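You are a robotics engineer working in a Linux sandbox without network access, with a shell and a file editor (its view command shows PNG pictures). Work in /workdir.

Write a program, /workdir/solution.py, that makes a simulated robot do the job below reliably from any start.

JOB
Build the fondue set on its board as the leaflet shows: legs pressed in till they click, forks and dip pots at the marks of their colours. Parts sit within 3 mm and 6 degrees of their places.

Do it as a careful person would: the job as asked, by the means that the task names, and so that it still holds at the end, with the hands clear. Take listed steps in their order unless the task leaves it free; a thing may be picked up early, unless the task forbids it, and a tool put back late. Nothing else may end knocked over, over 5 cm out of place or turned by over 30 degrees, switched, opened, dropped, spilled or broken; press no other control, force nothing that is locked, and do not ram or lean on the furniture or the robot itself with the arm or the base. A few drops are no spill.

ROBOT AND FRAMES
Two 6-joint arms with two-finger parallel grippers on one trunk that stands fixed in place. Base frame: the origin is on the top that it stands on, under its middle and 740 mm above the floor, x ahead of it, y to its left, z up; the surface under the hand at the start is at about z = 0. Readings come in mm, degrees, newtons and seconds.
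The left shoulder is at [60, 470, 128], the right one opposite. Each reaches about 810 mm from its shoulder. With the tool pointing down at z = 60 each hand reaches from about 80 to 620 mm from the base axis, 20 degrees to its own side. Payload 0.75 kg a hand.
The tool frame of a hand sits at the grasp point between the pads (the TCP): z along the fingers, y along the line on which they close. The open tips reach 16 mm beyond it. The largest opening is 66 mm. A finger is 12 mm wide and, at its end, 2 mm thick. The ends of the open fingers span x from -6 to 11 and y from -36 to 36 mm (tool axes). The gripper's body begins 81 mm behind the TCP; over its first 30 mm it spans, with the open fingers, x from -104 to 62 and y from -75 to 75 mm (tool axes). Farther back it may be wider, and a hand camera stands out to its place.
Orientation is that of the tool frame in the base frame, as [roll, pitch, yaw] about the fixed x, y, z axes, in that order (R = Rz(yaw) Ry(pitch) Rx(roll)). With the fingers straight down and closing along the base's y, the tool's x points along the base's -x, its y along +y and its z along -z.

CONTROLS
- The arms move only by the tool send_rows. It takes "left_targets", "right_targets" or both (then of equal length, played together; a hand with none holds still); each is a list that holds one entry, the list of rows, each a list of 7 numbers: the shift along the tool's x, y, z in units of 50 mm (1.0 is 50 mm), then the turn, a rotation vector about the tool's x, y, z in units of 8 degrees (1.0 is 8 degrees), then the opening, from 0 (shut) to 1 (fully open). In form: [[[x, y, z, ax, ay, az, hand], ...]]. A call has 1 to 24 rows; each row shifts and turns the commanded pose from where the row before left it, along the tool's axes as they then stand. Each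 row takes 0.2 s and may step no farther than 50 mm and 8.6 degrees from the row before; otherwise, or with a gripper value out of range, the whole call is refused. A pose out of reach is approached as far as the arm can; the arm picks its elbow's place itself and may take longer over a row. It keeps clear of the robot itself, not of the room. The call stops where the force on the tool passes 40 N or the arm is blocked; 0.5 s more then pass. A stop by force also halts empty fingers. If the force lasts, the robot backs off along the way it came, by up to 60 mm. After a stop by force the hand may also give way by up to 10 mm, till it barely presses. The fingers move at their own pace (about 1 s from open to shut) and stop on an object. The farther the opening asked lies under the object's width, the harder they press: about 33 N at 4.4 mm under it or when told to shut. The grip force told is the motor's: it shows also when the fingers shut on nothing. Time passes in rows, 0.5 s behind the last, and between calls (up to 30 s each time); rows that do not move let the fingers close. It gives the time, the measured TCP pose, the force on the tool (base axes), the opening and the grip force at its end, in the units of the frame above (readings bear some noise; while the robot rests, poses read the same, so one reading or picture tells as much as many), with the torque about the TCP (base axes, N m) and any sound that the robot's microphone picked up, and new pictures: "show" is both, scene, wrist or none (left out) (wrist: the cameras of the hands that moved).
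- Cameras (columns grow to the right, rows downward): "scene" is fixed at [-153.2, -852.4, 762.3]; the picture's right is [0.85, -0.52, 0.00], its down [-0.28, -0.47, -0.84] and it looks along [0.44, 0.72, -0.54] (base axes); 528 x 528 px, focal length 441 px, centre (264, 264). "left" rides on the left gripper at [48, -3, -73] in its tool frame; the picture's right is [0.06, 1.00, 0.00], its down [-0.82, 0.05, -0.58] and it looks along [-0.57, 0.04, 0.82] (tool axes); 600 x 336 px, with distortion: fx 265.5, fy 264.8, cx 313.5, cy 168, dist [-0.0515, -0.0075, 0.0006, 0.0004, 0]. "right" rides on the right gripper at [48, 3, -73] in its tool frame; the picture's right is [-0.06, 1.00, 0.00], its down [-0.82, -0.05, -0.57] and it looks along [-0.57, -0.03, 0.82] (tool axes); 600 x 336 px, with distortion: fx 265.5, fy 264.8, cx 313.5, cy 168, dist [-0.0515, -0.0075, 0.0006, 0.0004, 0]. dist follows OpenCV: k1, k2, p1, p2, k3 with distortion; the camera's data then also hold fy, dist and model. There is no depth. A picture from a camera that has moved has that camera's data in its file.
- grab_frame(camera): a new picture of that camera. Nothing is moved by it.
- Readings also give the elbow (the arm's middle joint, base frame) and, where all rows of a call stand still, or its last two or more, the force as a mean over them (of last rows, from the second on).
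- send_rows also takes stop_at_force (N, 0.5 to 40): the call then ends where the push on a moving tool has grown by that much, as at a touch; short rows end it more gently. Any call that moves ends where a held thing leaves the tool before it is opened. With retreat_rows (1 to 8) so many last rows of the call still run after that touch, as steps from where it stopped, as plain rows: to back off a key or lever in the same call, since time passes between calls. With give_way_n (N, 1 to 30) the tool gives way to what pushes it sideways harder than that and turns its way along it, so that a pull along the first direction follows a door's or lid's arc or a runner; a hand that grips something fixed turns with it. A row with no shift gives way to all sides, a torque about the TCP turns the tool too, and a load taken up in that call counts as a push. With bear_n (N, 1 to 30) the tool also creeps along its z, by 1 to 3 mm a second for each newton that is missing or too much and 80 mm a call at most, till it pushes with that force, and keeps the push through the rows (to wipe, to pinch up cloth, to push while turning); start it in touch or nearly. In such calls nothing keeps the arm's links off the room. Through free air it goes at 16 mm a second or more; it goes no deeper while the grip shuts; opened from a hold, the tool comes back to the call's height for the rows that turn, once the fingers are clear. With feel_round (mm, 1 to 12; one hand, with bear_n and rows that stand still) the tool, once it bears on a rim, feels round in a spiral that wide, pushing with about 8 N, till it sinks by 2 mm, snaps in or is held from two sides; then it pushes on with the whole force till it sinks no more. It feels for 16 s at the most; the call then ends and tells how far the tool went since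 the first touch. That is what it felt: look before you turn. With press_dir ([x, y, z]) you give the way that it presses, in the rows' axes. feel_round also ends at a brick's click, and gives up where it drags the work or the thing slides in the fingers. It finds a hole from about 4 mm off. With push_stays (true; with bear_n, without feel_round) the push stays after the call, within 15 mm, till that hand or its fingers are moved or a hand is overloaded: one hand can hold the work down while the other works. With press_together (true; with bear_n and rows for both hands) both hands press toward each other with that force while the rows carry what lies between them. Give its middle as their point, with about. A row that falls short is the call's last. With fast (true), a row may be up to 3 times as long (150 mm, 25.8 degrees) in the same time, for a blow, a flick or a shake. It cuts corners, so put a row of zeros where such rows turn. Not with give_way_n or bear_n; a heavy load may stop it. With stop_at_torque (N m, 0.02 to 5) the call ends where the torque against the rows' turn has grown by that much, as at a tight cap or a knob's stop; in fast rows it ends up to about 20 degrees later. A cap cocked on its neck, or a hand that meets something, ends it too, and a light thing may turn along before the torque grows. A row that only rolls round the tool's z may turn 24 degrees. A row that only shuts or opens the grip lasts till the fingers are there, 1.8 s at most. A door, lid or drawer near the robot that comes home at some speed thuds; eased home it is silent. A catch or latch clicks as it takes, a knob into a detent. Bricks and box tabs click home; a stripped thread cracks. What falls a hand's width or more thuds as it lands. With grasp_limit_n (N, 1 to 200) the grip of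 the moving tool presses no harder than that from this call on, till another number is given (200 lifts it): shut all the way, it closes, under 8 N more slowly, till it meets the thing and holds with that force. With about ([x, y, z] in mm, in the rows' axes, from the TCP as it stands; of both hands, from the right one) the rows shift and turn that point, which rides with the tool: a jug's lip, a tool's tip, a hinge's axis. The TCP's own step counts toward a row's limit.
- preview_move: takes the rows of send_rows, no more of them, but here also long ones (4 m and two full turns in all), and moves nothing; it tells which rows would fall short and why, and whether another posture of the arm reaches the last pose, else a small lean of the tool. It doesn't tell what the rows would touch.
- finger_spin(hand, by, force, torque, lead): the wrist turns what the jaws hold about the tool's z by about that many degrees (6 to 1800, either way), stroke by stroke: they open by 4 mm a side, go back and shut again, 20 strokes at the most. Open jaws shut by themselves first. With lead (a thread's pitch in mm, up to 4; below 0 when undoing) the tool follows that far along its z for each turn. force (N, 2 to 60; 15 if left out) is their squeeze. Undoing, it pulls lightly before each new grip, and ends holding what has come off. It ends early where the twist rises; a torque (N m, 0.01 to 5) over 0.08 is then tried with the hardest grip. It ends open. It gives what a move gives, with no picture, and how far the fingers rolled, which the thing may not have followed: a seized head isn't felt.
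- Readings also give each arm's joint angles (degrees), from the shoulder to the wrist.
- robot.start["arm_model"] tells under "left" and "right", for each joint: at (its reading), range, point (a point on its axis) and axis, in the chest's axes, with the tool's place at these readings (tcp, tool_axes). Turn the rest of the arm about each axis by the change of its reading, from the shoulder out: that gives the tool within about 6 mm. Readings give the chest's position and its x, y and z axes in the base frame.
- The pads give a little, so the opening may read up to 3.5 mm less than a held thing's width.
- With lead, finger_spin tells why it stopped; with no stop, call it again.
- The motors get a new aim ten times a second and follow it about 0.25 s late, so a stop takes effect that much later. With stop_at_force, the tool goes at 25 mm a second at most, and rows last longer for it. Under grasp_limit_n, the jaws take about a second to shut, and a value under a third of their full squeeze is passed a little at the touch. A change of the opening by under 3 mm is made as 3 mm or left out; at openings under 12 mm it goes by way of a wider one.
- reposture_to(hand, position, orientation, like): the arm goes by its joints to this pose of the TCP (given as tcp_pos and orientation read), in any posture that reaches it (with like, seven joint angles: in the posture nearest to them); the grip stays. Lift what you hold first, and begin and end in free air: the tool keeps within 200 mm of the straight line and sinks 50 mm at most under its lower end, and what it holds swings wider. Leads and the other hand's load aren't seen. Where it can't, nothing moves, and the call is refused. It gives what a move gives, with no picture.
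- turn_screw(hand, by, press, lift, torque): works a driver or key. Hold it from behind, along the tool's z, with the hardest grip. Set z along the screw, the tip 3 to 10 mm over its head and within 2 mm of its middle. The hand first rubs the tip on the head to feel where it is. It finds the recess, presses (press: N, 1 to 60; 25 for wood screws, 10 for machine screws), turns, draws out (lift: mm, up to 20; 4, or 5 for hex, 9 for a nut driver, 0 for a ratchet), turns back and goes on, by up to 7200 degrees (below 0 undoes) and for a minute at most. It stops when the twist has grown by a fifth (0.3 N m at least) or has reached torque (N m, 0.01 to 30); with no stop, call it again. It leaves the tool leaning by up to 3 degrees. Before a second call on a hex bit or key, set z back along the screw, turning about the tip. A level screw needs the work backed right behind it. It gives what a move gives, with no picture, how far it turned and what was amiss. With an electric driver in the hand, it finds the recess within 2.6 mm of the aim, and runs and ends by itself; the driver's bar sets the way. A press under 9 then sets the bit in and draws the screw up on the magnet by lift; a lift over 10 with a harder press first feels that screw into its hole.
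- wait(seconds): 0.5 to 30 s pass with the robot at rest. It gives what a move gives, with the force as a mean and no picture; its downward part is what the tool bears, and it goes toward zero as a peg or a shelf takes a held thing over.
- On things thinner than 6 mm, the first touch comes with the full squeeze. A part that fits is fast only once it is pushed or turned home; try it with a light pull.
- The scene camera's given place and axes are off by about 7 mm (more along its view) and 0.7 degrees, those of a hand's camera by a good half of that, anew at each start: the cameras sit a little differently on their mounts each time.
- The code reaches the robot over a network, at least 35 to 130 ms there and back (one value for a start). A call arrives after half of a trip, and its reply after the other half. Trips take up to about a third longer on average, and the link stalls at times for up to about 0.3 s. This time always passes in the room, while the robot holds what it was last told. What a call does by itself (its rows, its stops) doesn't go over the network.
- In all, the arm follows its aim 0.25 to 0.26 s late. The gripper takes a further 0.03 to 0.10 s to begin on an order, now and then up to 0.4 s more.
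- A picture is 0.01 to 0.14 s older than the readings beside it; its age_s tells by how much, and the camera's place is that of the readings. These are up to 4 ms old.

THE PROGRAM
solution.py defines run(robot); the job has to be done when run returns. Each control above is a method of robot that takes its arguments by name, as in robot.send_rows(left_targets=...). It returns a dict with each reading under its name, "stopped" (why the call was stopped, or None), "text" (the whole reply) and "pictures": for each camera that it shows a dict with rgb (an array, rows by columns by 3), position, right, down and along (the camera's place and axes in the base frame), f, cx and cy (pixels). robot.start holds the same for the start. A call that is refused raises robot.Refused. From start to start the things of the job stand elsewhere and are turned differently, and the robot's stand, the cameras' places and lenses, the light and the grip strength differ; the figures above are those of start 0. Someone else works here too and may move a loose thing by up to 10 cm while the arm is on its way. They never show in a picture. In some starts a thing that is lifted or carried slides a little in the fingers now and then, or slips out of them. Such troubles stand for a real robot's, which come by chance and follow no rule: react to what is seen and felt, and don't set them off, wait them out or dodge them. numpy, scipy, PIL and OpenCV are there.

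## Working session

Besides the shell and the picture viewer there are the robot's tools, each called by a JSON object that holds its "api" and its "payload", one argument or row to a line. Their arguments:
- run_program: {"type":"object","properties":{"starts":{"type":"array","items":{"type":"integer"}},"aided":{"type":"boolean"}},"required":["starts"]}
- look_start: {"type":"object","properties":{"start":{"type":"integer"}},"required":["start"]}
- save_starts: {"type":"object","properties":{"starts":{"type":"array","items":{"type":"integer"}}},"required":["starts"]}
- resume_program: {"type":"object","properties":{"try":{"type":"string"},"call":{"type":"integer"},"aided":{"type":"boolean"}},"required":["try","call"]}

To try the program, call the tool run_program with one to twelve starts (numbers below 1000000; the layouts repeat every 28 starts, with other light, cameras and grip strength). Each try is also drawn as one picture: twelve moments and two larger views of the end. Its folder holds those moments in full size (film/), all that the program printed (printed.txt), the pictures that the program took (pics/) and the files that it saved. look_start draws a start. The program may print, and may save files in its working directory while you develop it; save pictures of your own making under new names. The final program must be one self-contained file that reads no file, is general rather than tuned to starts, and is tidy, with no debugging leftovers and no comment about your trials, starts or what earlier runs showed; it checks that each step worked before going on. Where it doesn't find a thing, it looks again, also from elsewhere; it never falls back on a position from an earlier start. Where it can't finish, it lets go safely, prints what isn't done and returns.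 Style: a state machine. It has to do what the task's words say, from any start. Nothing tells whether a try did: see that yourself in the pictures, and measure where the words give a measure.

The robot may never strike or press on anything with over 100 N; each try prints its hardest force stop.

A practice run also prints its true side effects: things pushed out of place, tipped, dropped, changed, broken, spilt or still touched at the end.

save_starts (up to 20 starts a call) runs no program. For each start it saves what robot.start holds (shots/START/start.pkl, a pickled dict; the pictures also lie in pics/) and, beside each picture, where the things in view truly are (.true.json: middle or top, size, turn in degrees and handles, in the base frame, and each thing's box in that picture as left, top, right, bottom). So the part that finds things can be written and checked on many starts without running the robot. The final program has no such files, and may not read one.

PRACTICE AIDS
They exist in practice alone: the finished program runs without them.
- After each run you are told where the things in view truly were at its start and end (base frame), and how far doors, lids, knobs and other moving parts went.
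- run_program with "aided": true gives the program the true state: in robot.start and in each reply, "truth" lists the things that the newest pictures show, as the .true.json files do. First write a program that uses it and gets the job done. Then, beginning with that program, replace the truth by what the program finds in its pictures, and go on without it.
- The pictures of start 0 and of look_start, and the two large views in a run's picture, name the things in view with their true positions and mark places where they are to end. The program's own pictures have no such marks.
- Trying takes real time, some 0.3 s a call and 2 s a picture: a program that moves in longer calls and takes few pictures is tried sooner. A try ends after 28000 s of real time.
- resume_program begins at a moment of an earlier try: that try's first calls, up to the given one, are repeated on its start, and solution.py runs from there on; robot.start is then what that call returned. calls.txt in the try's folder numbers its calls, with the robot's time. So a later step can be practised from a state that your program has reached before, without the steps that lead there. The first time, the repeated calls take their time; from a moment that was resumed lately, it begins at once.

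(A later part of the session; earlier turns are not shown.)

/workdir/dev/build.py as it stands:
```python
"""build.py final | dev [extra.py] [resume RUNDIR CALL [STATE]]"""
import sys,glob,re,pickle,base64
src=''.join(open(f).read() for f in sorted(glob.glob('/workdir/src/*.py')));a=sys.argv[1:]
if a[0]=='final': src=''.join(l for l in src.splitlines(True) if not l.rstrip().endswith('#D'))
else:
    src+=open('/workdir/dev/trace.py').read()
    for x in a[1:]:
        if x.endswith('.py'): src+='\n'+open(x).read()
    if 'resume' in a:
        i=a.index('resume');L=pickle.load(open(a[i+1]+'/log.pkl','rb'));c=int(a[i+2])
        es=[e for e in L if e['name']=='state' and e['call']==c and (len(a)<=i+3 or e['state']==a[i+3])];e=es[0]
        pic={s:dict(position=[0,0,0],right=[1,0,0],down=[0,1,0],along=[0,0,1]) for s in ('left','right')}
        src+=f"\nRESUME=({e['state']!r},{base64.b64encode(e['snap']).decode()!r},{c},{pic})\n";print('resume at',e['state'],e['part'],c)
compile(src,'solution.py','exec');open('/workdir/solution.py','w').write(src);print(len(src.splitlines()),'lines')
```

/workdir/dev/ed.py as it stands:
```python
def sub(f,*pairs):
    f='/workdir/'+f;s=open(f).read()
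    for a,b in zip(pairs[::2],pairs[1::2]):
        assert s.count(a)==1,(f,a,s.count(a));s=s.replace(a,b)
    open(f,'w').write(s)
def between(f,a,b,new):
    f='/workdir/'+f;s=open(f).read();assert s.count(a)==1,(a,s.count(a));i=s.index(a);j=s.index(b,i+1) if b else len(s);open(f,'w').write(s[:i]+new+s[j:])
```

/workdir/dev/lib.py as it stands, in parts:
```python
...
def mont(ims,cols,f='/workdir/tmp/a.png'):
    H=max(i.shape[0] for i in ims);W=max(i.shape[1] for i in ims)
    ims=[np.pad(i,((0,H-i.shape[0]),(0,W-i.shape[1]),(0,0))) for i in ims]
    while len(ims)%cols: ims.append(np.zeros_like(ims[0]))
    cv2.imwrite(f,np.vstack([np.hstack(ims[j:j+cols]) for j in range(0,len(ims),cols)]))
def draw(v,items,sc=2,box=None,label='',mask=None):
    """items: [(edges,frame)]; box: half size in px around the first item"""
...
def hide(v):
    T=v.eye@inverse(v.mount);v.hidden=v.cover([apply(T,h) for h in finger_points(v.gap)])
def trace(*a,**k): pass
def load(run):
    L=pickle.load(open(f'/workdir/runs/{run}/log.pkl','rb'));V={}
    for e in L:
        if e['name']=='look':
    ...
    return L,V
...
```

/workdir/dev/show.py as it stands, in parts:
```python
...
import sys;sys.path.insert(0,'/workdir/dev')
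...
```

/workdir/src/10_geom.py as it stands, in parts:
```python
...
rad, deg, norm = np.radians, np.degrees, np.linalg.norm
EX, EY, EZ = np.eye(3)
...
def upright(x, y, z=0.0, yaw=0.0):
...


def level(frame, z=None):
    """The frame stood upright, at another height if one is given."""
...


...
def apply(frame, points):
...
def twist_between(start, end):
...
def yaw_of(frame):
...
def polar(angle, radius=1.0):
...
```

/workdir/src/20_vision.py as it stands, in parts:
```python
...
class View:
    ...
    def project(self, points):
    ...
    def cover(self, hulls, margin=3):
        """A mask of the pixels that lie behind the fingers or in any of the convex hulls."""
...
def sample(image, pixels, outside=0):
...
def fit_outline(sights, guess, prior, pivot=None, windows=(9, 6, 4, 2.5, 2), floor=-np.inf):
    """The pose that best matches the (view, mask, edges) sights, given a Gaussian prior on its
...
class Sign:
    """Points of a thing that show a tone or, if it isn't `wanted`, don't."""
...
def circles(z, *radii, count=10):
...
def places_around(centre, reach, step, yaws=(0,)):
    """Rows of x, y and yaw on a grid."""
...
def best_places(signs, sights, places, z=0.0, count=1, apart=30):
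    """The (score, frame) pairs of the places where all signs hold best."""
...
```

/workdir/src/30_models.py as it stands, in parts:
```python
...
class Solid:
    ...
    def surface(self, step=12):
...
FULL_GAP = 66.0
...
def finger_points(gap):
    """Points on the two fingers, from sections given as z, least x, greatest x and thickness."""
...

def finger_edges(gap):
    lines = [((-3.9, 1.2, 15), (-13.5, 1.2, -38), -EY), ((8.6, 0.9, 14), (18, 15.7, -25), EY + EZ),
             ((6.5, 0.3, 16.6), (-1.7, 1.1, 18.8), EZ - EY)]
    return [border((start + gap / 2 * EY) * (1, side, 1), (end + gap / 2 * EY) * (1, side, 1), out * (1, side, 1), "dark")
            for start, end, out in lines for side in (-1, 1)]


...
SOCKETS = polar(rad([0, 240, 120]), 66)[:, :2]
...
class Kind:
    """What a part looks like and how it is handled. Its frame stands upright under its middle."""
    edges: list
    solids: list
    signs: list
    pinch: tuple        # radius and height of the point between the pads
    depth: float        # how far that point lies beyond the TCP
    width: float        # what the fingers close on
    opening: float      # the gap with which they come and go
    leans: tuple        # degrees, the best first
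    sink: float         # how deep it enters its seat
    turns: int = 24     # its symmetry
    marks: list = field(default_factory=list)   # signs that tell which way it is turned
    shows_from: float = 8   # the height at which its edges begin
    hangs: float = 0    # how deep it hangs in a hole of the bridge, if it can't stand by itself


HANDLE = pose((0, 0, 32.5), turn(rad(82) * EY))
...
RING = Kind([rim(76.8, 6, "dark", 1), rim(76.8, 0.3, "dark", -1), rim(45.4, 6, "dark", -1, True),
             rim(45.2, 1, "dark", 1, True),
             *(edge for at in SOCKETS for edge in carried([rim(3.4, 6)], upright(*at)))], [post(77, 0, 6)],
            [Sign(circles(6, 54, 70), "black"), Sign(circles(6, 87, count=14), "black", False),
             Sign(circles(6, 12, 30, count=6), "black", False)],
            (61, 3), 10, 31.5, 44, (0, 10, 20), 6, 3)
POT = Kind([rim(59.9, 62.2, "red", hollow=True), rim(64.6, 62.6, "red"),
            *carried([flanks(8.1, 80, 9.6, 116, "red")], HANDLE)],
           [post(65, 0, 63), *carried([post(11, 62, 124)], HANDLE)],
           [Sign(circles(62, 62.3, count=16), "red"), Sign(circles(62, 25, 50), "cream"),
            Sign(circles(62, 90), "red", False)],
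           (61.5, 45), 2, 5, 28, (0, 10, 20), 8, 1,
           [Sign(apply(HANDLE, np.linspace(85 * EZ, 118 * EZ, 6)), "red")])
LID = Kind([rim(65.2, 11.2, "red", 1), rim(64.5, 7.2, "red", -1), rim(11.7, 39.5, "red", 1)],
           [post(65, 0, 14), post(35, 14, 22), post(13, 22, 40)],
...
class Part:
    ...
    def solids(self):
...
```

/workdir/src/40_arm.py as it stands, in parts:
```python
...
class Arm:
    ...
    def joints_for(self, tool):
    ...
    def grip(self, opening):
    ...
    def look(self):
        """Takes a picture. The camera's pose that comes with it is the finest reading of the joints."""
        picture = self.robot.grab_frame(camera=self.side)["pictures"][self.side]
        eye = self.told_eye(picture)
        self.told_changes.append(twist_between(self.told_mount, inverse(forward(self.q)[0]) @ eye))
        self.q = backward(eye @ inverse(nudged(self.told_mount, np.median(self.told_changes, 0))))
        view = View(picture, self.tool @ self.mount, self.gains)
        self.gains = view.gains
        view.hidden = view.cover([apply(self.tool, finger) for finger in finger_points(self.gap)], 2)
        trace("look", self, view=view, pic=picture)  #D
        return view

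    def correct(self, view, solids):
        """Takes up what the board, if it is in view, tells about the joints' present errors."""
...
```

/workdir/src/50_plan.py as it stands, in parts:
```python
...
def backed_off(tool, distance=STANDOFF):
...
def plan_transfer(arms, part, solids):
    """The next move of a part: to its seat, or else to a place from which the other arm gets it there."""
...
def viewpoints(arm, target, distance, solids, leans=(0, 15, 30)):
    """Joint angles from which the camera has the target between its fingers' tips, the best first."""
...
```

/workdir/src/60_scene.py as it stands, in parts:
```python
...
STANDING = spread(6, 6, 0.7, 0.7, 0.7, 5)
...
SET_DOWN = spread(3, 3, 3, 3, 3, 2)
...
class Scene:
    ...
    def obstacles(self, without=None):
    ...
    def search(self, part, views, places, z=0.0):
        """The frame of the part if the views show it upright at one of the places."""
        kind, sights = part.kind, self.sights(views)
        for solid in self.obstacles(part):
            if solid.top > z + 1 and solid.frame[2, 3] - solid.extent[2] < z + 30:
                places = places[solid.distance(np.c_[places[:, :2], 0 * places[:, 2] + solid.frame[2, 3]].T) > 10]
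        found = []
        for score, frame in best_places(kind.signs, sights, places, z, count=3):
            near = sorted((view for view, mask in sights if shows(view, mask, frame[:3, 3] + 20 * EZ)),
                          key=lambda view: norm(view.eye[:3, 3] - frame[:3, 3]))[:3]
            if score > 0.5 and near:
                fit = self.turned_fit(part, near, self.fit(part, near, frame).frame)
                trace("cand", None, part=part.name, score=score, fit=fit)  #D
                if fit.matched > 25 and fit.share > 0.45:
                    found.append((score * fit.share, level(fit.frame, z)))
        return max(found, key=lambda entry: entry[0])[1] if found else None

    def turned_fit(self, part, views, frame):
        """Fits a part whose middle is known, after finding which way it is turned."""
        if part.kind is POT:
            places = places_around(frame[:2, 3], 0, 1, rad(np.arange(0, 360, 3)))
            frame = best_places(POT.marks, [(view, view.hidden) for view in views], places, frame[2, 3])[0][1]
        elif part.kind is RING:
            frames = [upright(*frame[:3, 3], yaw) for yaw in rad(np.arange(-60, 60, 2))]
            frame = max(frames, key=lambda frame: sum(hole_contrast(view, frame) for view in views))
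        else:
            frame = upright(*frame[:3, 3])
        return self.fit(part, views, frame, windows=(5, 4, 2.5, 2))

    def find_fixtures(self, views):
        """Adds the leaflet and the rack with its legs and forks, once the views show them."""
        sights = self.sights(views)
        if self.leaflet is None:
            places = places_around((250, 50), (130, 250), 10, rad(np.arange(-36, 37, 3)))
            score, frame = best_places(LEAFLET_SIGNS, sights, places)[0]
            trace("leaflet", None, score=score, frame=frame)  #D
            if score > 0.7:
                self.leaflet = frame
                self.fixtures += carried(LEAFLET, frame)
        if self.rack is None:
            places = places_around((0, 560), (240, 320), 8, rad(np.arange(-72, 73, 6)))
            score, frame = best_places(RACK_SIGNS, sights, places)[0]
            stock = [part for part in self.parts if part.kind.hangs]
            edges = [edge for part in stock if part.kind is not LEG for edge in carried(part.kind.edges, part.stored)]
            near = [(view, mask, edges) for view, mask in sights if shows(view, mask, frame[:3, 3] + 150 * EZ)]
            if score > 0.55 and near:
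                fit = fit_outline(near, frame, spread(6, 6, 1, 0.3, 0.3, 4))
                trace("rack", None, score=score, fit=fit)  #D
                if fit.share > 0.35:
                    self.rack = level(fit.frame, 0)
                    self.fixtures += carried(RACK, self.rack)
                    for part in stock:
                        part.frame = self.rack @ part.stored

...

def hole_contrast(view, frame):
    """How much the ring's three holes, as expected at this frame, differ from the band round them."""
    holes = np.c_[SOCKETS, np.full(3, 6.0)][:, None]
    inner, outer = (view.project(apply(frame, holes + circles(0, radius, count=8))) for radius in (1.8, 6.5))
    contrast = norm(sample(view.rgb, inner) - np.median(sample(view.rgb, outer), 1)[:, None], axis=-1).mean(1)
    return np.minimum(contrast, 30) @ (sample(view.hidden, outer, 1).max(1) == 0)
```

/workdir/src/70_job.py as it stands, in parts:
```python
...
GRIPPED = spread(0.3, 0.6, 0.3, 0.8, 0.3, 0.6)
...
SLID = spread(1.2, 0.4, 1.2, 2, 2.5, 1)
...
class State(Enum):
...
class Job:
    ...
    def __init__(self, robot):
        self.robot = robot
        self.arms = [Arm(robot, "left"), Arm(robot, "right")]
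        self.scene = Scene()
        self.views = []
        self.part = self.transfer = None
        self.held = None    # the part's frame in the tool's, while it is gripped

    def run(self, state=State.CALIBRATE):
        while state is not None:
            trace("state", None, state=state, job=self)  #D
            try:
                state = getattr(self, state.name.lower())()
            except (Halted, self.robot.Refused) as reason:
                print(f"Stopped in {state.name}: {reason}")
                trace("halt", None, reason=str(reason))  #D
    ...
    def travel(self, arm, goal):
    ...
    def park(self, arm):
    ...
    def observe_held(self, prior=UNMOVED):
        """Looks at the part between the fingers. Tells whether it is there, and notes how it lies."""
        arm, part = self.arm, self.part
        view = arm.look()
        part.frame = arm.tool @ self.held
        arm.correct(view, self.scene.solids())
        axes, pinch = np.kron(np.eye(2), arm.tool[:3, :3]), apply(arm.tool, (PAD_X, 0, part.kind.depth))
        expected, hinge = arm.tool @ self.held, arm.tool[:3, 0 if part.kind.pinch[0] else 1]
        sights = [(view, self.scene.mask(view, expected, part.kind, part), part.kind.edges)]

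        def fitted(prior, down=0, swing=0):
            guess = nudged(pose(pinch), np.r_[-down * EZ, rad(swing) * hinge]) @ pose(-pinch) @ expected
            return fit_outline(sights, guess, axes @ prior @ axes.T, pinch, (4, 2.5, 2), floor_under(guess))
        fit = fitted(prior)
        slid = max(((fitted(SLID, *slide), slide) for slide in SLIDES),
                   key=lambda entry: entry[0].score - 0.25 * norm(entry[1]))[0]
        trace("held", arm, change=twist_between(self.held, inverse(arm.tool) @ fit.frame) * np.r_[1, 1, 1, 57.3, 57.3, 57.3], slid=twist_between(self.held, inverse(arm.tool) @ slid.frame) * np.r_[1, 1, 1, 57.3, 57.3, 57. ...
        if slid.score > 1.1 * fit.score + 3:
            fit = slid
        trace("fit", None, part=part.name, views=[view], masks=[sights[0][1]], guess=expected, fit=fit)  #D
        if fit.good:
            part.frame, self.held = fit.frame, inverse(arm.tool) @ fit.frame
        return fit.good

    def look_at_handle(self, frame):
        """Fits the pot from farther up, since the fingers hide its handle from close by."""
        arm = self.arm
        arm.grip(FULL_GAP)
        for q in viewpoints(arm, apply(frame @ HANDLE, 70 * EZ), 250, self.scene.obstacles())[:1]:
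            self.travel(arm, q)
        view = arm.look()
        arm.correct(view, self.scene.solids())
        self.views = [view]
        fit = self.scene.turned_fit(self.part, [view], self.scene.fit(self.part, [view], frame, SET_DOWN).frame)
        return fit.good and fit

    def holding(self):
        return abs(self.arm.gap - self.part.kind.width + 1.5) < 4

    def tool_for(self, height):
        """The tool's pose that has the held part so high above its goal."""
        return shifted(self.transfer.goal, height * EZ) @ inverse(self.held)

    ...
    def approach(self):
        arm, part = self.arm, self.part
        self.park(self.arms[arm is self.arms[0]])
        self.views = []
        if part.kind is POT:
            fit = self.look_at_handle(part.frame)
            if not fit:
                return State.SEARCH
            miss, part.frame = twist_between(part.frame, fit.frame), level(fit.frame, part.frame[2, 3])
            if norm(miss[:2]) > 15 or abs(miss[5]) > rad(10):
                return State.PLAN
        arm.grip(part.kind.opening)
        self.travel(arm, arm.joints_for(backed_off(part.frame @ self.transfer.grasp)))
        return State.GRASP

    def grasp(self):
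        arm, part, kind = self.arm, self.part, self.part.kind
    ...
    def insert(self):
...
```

```bash
cd /workdir && export OMP_NUM_THREADS=1 OPENBLAS_NUM_THREADS=1 && grep "fit part" runs/015_start0/trace.txt | sed 's/  */ /g' | cut -c1-220; python3 dev/show.py 015_start0 2 1.3 0 0 1 3 5
```

```text
277 497 fit part=pot views=[0] guess=[[ -57.9 -451.54 0. ] r[ 0. 0. 107.4]] fit=[[ -58.61 -451.32 -0.01] r[ 0.08 0.12 107.4 ] m185 s0.84]
277 497 fit part=pot views=[0] guess=[[ -58.61 -451.32 -0.01] r[ 0. 0. -0.]] fit=[[ -58.63 -451.31 -0. ] r[-0.02 0.16 0. ] m186 s0.92]
279 501 fit part=pot views=[1] guess=[[ -58.63 -451.31 0. ] r[0. 0. 0.]] fit=[[ -58.65 -451.65 0.6 ] r[0.26 0.73 0. ] m150 s0.83]
279 501 fit part=pot views=[1] guess=[[ -58.65 -451.65 0.6 ] r[ 0. 0. -0.]] fit=[[ -58.27 -451.89 0.72] r[-0. 0.13 -0. ] m150 s0.83]
282 505 fit part=pot views=[2] guess=[[ -58.27 -451.89 0. ] r[ 0. 0. -0.]] fit=[[ -59.08 -451.96 0.15] r[-0.06 0.18 0.01] m129 s0.97]
282 505 fit part=pot views=[1, 2] guess=[[ -59.08 -451.96 0. ] r[ 0. 0. -0.]] fit=[[ -58.09 -451.74 -0.45] r[ 0.09 0.36 -0.48] m233 s0.74]
284 507 fit part=pot views=[3] guess=[[ -58.09 -451.74 0. ] r[ 0. 0. -0.]] fit=[[ -58.93 -451.47 0.33] r[ 0.11 0.26 -0.01] m87 s0.92]
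284 507 fit part=pot views=[1, 2, 3] guess=[[ -58.93 -451.47 0. ] r[ 0. 0. -0.]] fit=[[ -58.01 -451.52 -0.83] r[ 0.12 0.2 -2.09] m290 s0.70]
288 511 fit part=pot views=[5] guess=[[ -59. -450.18 -0.76] r[ 0.26 0.22 -1.46]] fit=[[ -60.7 -455.27 -8.85] r[-5.78 2.3 -1.5 ] m8 s0.17]
```

View /workdir/tmp/a.png

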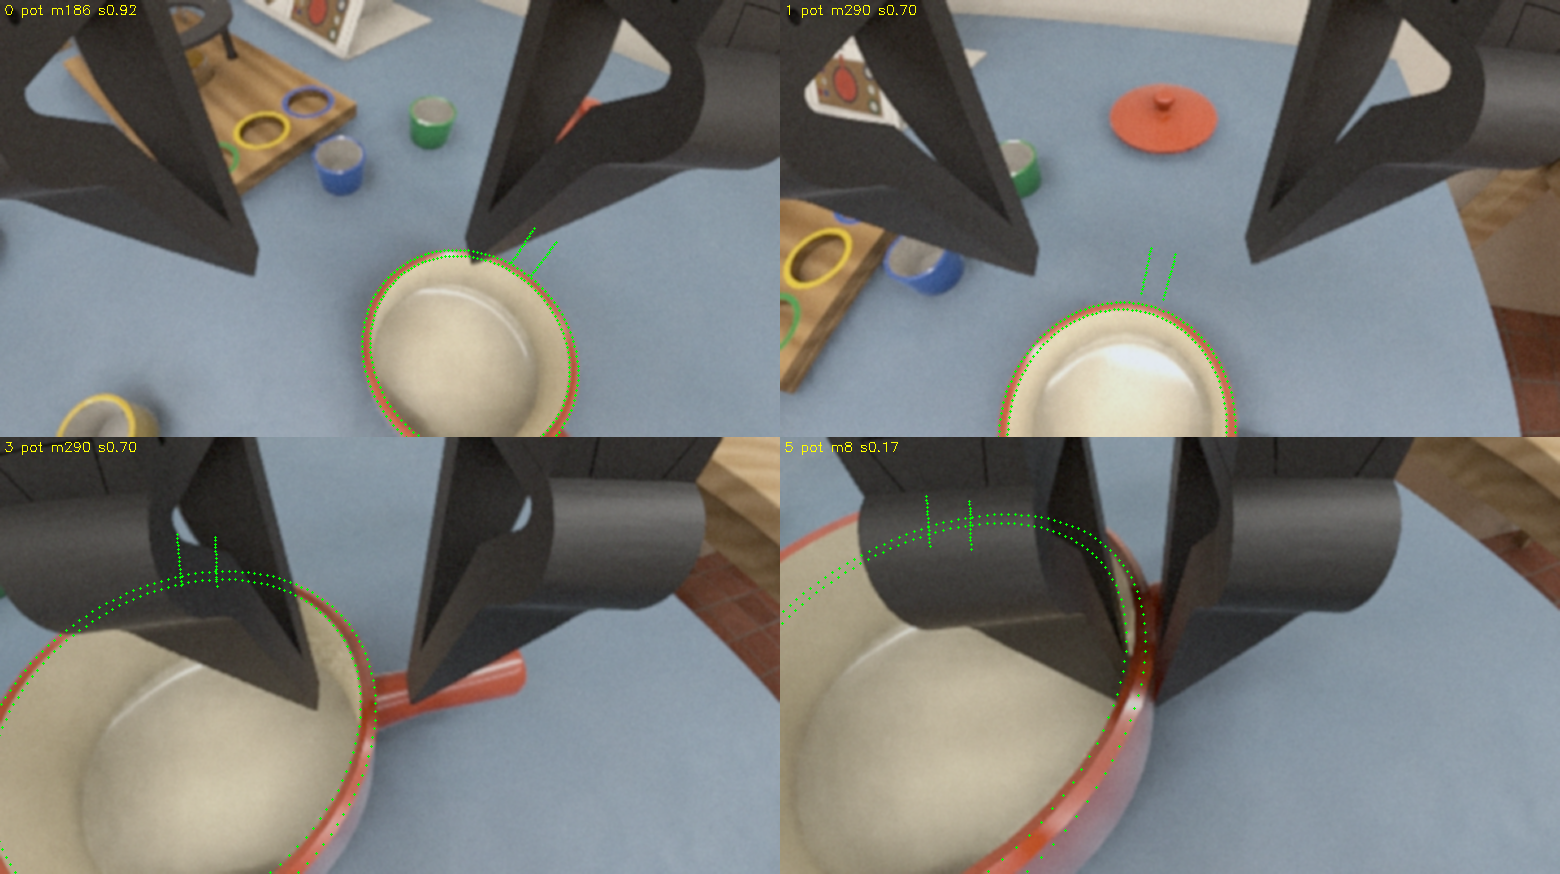

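```bash
cd /workdir && export OMP_NUM_THREADS=1 OPENBLAS_NUM_THREADS=1 && python3 - <<'E'
import sys;sys.path.insert(0,'dev')
from ed import *
sub('src/30_models.py','''           (61.5, 45), 2, 5, 28, (0, 10, 20), 8, 1,
           [Sign(apply(HANDLE, np.linspace(85 * EZ, 118 * EZ, 6)), "red")])
''','''           (61.5, 45), 2, 5, 28, (0, 10, 20), 8, 1)
HANDLE_SIGNS = [Sign(apply(HANDLE, np.linspace(85 * EZ, 118 * EZ, 6)), "red"),
                *(Sign(apply(HANDLE, [(0, y, z) for y in (-24, 24) for z in (100, 110, 120)]), tone, False)
                  for tone in ("red", "cream"))]
''','    marks: list = field(default_factory=list)   # signs that tell which way it is turned\n','')
E
cat > tmp/z.py <<'E'
import sys;sys.path.insert(0,'/workdir/dev')
from lib import *
import json
for run in ('012_start0','008_start21','008_start26'):
    L,V=load(run)
    for e in L:
        if e['name']=='fit' and e['part']=='pot':
            for k,eye in zip(e['views'],e['eyes']): V[k].eye=eye
    c=[e for e in L if e['name']=='cand' and e['part']=='pot'][0];fr=c['fit']['frame']
    n=max(e['view'] for e in L if e['name']=='look' and e['call']<=c['call'])
    vs=[V[k] for k in range(n+1)]
    P=places_around(fr[:2,3],0,1,rad(np.arange(0,360,3)))
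    s,f=best_places(HANDLE_SIGNS,[(v,v.hidden) for v in vs],P,0)[0]
    tr=[t['yaw'] for t in json.load(open(f"shots/{run.split('start')[1]}/pics/000_scene.true.json"))['things'] if t['name']=='fondue pot']
    print(run,n,round(s,2),deg(yaw_of(f)).round(),'old',deg(yaw_of(fr)).round(),'truth',tr)
    print([(k,round(s,2),int(deg(yaw_of(f)))) for k,v in enumerate(vs) for s,f in best_places(HANDLE_SIGNS,[(v,v.hidden)],P,0) if s>.5])
L,V=load('014_start0');e=[e for e in L if e['name']=='fit' and e['views']==[58]][-1];v=V[58];v.eye=e['eyes'][0]
for pr in (GRIPPED,SLID):
    f=fit_outline([(v,v.hidden,POT.edges)],e['guess'],pr,apply(V[58].e['tool'],(2,0,2)),(4,2.5,2));print(f.matched,f.share,twist_between(e['guess'],f.frame)*[1,1,1,57,57,57])
os.remove('tmp/a.png');mont([draw(v,[(POT.edges,f.frame)],2,None,58,v.hidden)],1)
E
python3 tmp/z.py
```

```text
012_start0 25 0.67 98.0 old 107.0 truth [173.0]
[(2, np.float64(0.8), 108), (4, np.float64(0.92), 100), (7, np.float64(0.58), 111), (9, np.float64(0.6), 8), (12, np.float64(0.73), 91), (16, np.float64(1.0), 132), (17, np.float64(0.73), 67), (18, np.float64(0.78), 82)]
008_start21 25 0.71 80.0 old 79.0 truth [165.0]
[(2, np.float64(0.68), 57), (3, np.float64(0.67), 106), (6, np.float64(0.76), 57), (7, np.float64(0.62), 103), (8, np.float64(0.59), 99), (16, np.float64(0.82), 97), (17, np.float64(0.84), 64), (18, np.float64(0.65), 69), (25, np.float64(0.84), -102)]
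008_start26 25 0.92 -45.0 old -46.0 truth [-136.0]
[(2, np.float64(1.0), -45), (4, np.float64(0.8), 102), (6, np.float64(0.75), 73), (7, np.float64(0.64), 111), (9, np.float64(0.7), 76), (10, np.float64(1.0), -45), (17, np.float64(0.8), 119), (18, np.float64(0.87), -46), (22, np.float64(1.0), -45), (23, np.float64(1.0), -45), (24, np.float64(1.0), -45)]
13 0.48148148148148145 [-0.13  0.35  0.3   0.18  0.2  -0.1 ]
26 0.9629629629629629 [ 0.6  -0.94  1.56 -1.49  0.41 -0.19]
```

View /workdir/tmp/a.png

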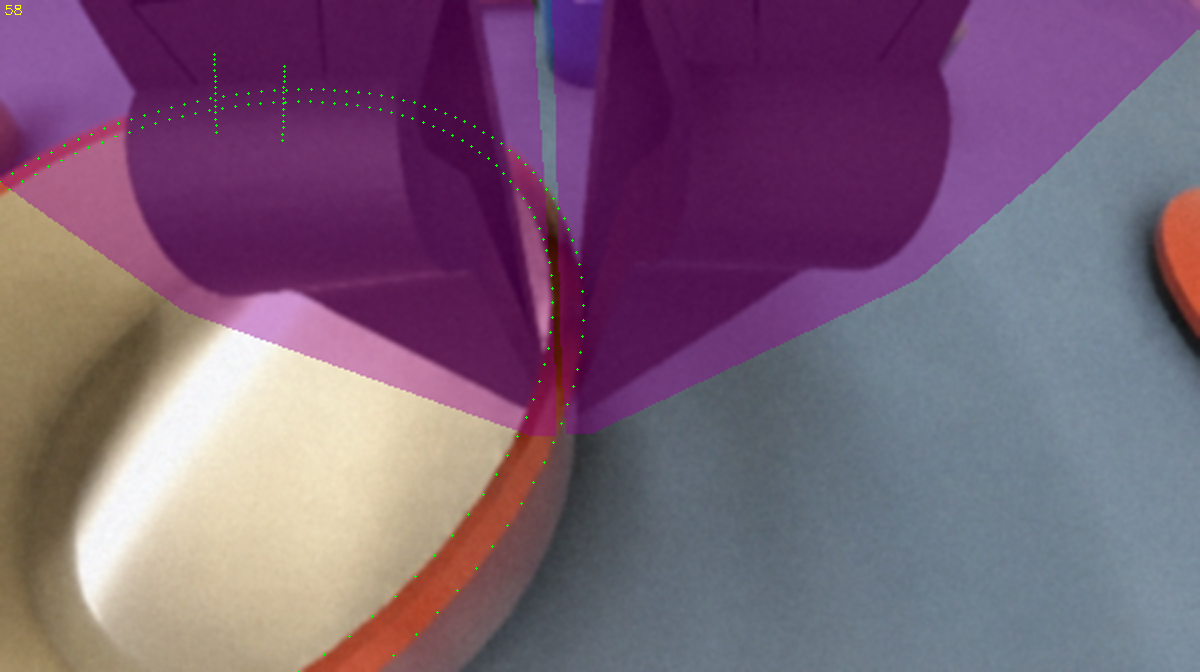

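```bash
cd /workdir && export OMP_NUM_THREADS=1 OPENBLAS_NUM_THREADS=1 && python3 - <<'E'
import sys;sys.path.insert(0,'dev')
from ed import *
sub('src/30_models.py','''def finger_edges(gap):''','''def finger_hulls(gap):
    """What the camera sees of the fingers, as convex pieces."""
    tip = [(x, y, 18) for x in (-4, 8) for y in (0, 2)] + [(-15, 1, -47), (19, 1, -28), (19, 17, -27), (-10, 17, -27)]
    root = [(-15, 1, -47), (19, 3, -62), (19, 10, -27), (21, 20, -31), (24, 21, -42), (22, 21, -64), (-15, 24, -45)]
    return [(np.array(hull) + gap / 2 * EY) * (1, side, 1) for hull in (tip, root) for side in (-1, 1)]


def finger_edges(gap):''')
sub('src/40_arm.py','[apply(self.tool, finger) for finger in finger_points(self.gap)], 2)','[apply(self.tool, hull) for hull in finger_hulls(self.gap)], 3)')
sub('dev/lib.py','for h in finger_points(v.gap)])','for h in finger_hulls(v.gap)],3)')
E
cat > tmp/z.py <<'E'
import sys;sys.path.insert(0,'/workdir/dev')
from lib import *
L,V=load('014_start0');ims=[]
for k in (58,56,52,37,42,44):
    v=V[k];im=np.clip(v.rgb,0,255).astype(np.uint8)[...,::-1].copy()
    c,_=cv2.findContours(v.hidden,cv2.RETR_LIST,cv2.CHAIN_APPROX_NONE);cv2.drawContours(im,c,-1,(0,255,0),1);ims.append(im[::-1,::-1])
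L,V=load('015_start0');L,W=load('008_start21')
for v in (V[0],W[3]):
    im=np.clip(v.rgb,0,255).astype(np.uint8)[...,::-1].copy()
    c,_=cv2.findContours(v.hidden,cv2.RETR_LIST,cv2.CHAIN_APPROX_NONE);cv2.drawContours(im,c,-1,(0,255,0),1);ims.append(im[::-1,::-1])
os.remove('tmp/a.png');mont(ims,2)
E
python3 tmp/z.py
```

```text
(no output)
```

View /workdir/tmp/a.png

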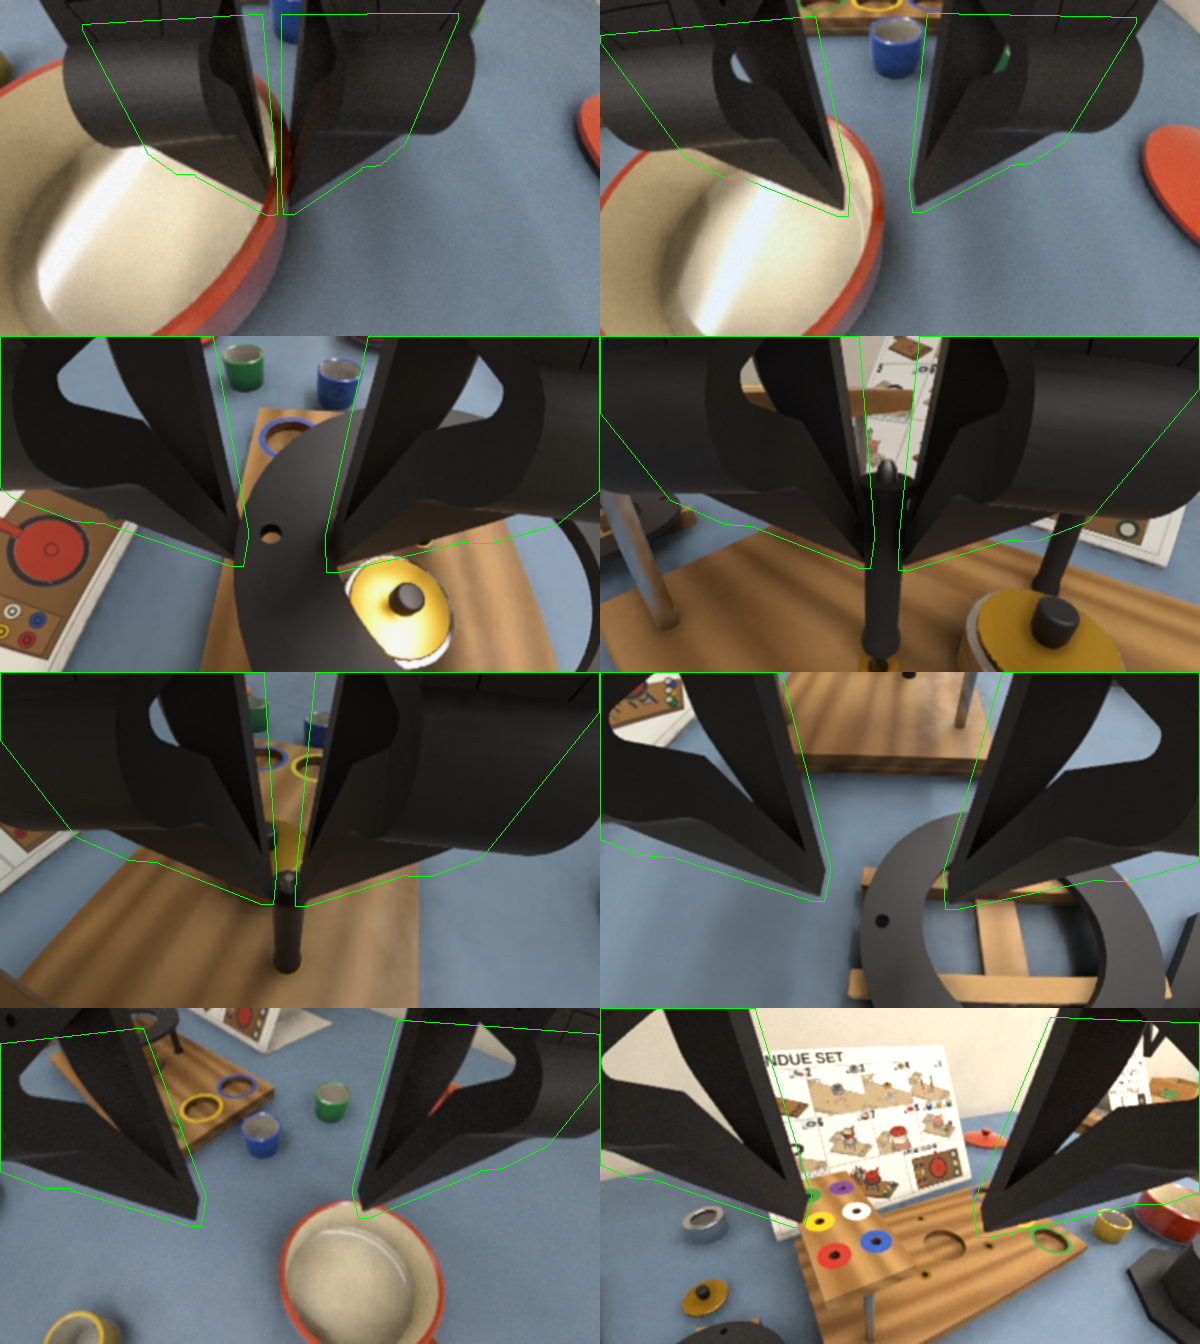

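```bash
cd /workdir && export OMP_NUM_THREADS=1 OPENBLAS_NUM_THREADS=1 && python3 - <<'E'
import sys;sys.path.insert(0,'dev')
from ed import *
between('src/30_models.py','    tip = [(x, y, 18)','    return [(np.array(hull)','''    tip = [(x, y, 17.5) for x in (-4, 7.5) for y in (0.6, 1.5)] + [(-17, 2.5, -58), (20.5, 20, -39), (-10, 20, -39)]
    root = [(-17, 2.5, -58), (21, 8, -41), (21, 28, -41), (17, 32, -44), (9, 36, -50), (5, 42, -64)]
''')
E
python3 tmp/z.py
```

```text
(no output)
```

View /workdir/tmp/a.png

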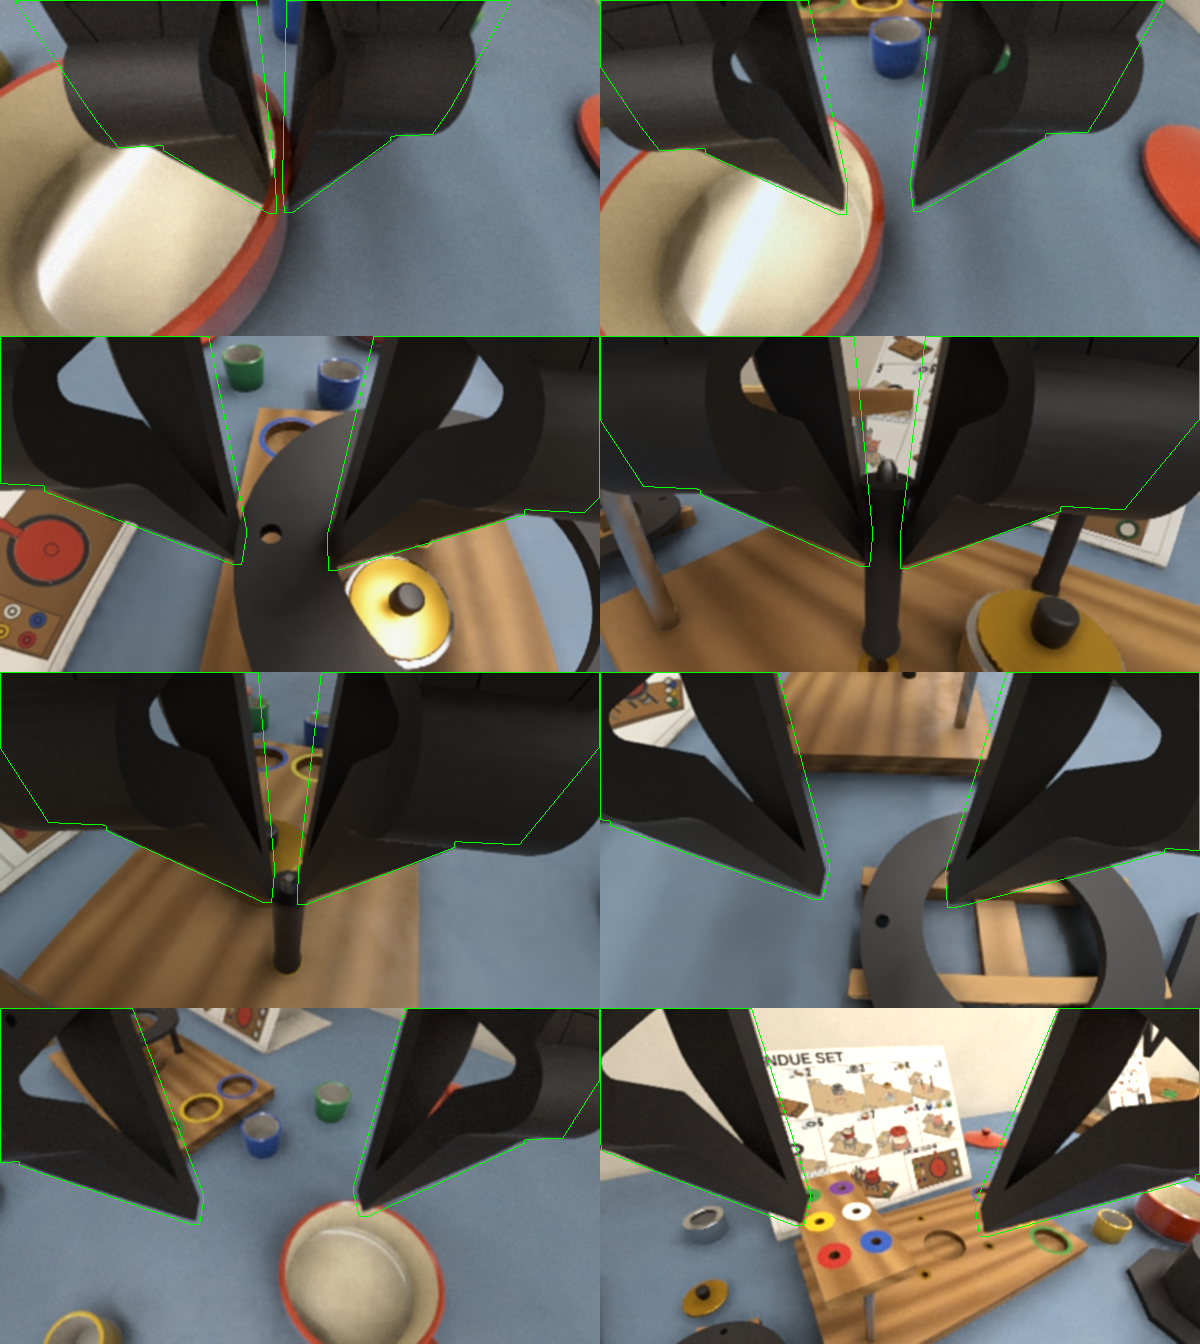

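```bash
cd /workdir && export OMP_NUM_THREADS=1 OPENBLAS_NUM_THREADS=1 && python3 - <<'E'
import sys;sys.path.insert(0,'dev')
from ed import *
sub('src/30_models.py','(21, 28, -41), (17, 32, -44), (9, 36, -50), (5, 42, -64)]','(21.5, 31, -41), (19, 35, -44), (5, 42, -64)]')
sub('src/60_scene.py','fit = self.turned_fit(part, near, self.fit(part, near, frame).frame)',
'''frame = self.fit(part, near, frame).frame
                frame = upright(*frame[:3, 3], ring_yaw(near, frame) if kind is RING else 0)
                if kind is POT:
                    frame = handle_search(views, frame)[1]
                fit = self.fit(part, near, frame, windows=(5, 4, 2.5, 2))''')
between('src/60_scene.py','    def turned_fit(','    def find_fixtures(','')
between('src/60_scene.py','def hole_contrast(',None,'''def handle_search(views, frame):
    """How well the pot's handle shows beside its body, and the pot's frame turned that way."""
    body = apply(frame, POT.solids[0].surface())
    places = places_around(frame[:2, 3], 0, 1, rad(np.arange(0, 360, 2)))
    return best_places(HANDLE_SIGNS, [(view, view.cover([body], 1)) for view in views], places, frame[2, 3])[0]


def ring_yaw(views, frame):
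    """The turn at which the ring's three holes differ most from the band round them."""
    def contrast(view, yaw):
        holes = apply(upright(*frame[:3, 3], yaw), np.c_[SOCKETS, np.full(3, 6.0)])[:, None]
        inner, outer = (view.project(holes + circles(0, radius, count=8)) for radius in (1.8, 6.5))
        change = norm(sample(view.rgb, inner) - np.median(sample(view.rgb, outer), 1)[:, None], axis=-1).mean(1)
        return np.minimum(change, 30) @ (sample(view.hidden, outer, 1).max(1) == 0)
    return max(rad(np.arange(-60, 60, 2)), key=lambda yaw: sum(contrast(view, yaw) for view in views))
''')
between('src/70_job.py','    def look_at_handle(','    def holding(','''    def look_at_handle(self, frame):
        """Fits the pot from farther up, since the fingers hide its handle from close by."""
        arm = self.arm
        arm.grip(FULL_GAP)
        for side in rad([0, 180, 90, 270]):
            target = apply(level(frame), polar(side, 70) + 45 * EZ)
            for q in viewpoints(arm, target, 260, self.scene.obstacles(), (0, -12, 12))[:1]:
                self.travel(arm, q)
                view = arm.look()
                arm.correct(view, self.scene.solids())
                fit = self.scene.fit(self.part, [view], frame, SET_DOWN)
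                score, turned = handle_search([view], fit.frame if fit.good else frame)
                trace("handle", arm, score=score, turned=turned, view=view)  #D
                if fit.good and score > 0.8:
                    return self.scene.fit(self.part, [view], turned, STANDING, windows=(5, 4, 2.5, 2))
        return None

''')
sub('src/70_job.py','''        self.views = []
        if part.kind is POT:
            fit = self.look_at_handle(part.frame)
            if not fit:
                return State.SEARCH
            miss, part.frame = twist_between(part.frame, fit.frame), level(fit.frame, part.frame[2, 3])
            if norm(miss[:2]) > 15 or abs(miss[5]) > rad(10):
                return State.PLAN
        arm.grip(part.kind.opening)
        self.travel(arm, arm.joints_for(backed_off(part.frame @ self.transfer.grasp)))
''','''        if part.kind is POT:
            fit = self.look_at_handle(part.frame)
            if not fit:
                return State.SEARCH
            part.frame = level(fit.frame, part.frame[2, 3])
            self.transfer = plan_transfer([arm, other], part, self.scene.obstacles(part)) or self.transfer
            if self.arm is not arm:
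                return State.PLAN
        arm.grip(part.kind.opening)
        self.travel(arm, arm.joints_for(backed_off(part.frame @ self.transfer.grasp)))
        self.views = []
''','''        arm, part = self.arm, self.part
        self.park(self.arms[arm is self.arms[0]])
''','''        arm, part = self.arm, self.part
        other = self.arms[arm is self.arms[0]]
        self.park(other)
''')
E
cat > tmp/z.py <<'E'
import sys;sys.path.insert(0,'/workdir/dev')
from lib import *
import json
for run in ('012_start0','008_start21','008_start26'):
    L,V=load(run)
    for e in L:
        if e['name']=='fit' and e['part']=='pot':
            for k,eye in zip(e['views'],e['eyes']): V[k].eye=eye
    c=[e for e in L if e['name']=='cand' and e['part']=='pot'][0];fr=c['fit']['frame']
    n=max(e['view'] for e in L if e['name']=='look' and e['call']<=c['call'])
    vs=[V[k] for k in range(n+1)]
    s,f=handle_search(vs,fr)
    print(run,n,round(s,2),deg(yaw_of(f)).round())
    print([(k,float(round(s,2)),int(deg(yaw_of(f)))) for k,v in enumerate(vs) for s,f in [handle_search([v],fr)] if s>.5])
E
python3 tmp/z.py; python3 dev/build.py dev resume runs/014_start0 273 PLAN
```

```text
012_start0 25 0.7 -100.0
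[(9, 0.7, 8)]
008_start21 25 0.95 -100.0
[(25, 1.0, -100)]
008_start26 25 0.94 -45.0
[(2, 0.91, -46), (6, 0.63, -49), (9, 0.7, 77), (10, 1.0, -46), (17, 1.0, -45), (18, 0.71, -47), (22, 1.0, -44), (23, 1.0, -46), (24, 1.0, -45)]
resume at PLAN pot 273
1643 lines
```

{"api": "resume_program", "payload": {
  "try": "014_start0",
  "call": 273
}}

```text
start 0: the program ran to its end; ended at 640 s after 100 calls; force stops 0; side effects: fondue cup2 is still touched; picture: runs/016_start0/film.png
truly, at the start (base frame, mm): red fondue fork middle [304.0, 581.0, 106.0], turned -70.0 degrees; yellow fondue fork middle [338.0, 636.0, 106.0], turned -70.0 degrees; green fondue fork middle [351.0, 598.0, 106.0], turned -70.0 degrees; blue fondue fork middle [244.0, 602.0, 106.0], turned -70.0 degrees; white fondue fork middle [257.0, 564.0, 106.0], turned -70.0 degrees; purple fondue fork middle [291.0, 619.0, 106.0], turned -70.0 degrees; trivet ring middle [233.0, 382.0, 21.0], turned -90.0 degrees; spirit burner middle [73.0, 134.0, 18.0], turned 108.0 degrees; brass snuffer middle [454.0, 390.0, 12.0], turned -90.0 degrees; fondue pot middle [259.0, -430.0, 32.0], turned 173.0 degrees; fondue pot lid middle [588.0, -366.0, 20.0], turned 120.0 degrees; green dip pot middle [457.0, -236.0, 19.0], turned -179.0 degrees; yellow dip pot middle [67.0, -268.0, 19.0], turned 101.0 degrees; blue dip pot middle [340.0, -208.0, 19.0], turned -62.0 degrees; burner stand leg middle [263.0, 519.0, 53.0], turned -70.0 degrees; burner stand leg middle [319.0, 540.0, 53.0], turned -70.0 degrees
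truly, at the end (base frame, mm): red fondue fork middle [304.0, 581.0, 106.0], turned -70.0 degrees; yellow fondue fork middle [338.0, 636.0, 106.0], turned -70.0 degrees; green fondue fork middle [351.0, 598.0, 106.0], turned -70.0 degrees; blue fondue fork middle [244.0, 602.0, 106.0], turned -70.0 degrees; white fondue fork middle [257.0, 564.0, 106.0], turned -70.0 degrees; purple fondue fork middle [291.0, 619.0, 106.0], turned -70.0 degrees; trivet ring middle [320.0, 50.0, 96.0], turned -90.0 degrees; spirit burner middle [319.0, 51.0, 29.0], turned 120.0 degrees; brass snuffer middle [320.0, 50.0, 52.0], turned -120.0 degrees; fondue pot middle [350.0, 48.0, 124.0], turned -92.0 degrees; fondue pot lid middle [321.0, 49.0, 168.0], turned 179.0 degrees; green dip pot middle [457.0, -236.0, 19.0], turned -179.0 degrees; yellow dip pot middle [67.0, -268.0, 19.0], turned 101.0 degrees; blue dip pot middle [277.0, -516.0, 288.0], turned -142.0 degrees; burner stand leg middle [287.0, 107.0, 56.0], turned -132.0 degrees; burner stand leg middle [287.0, -7.0, 56.0], turned 122.0 degrees
Not done: the blue dip pot isn't in its place.
```

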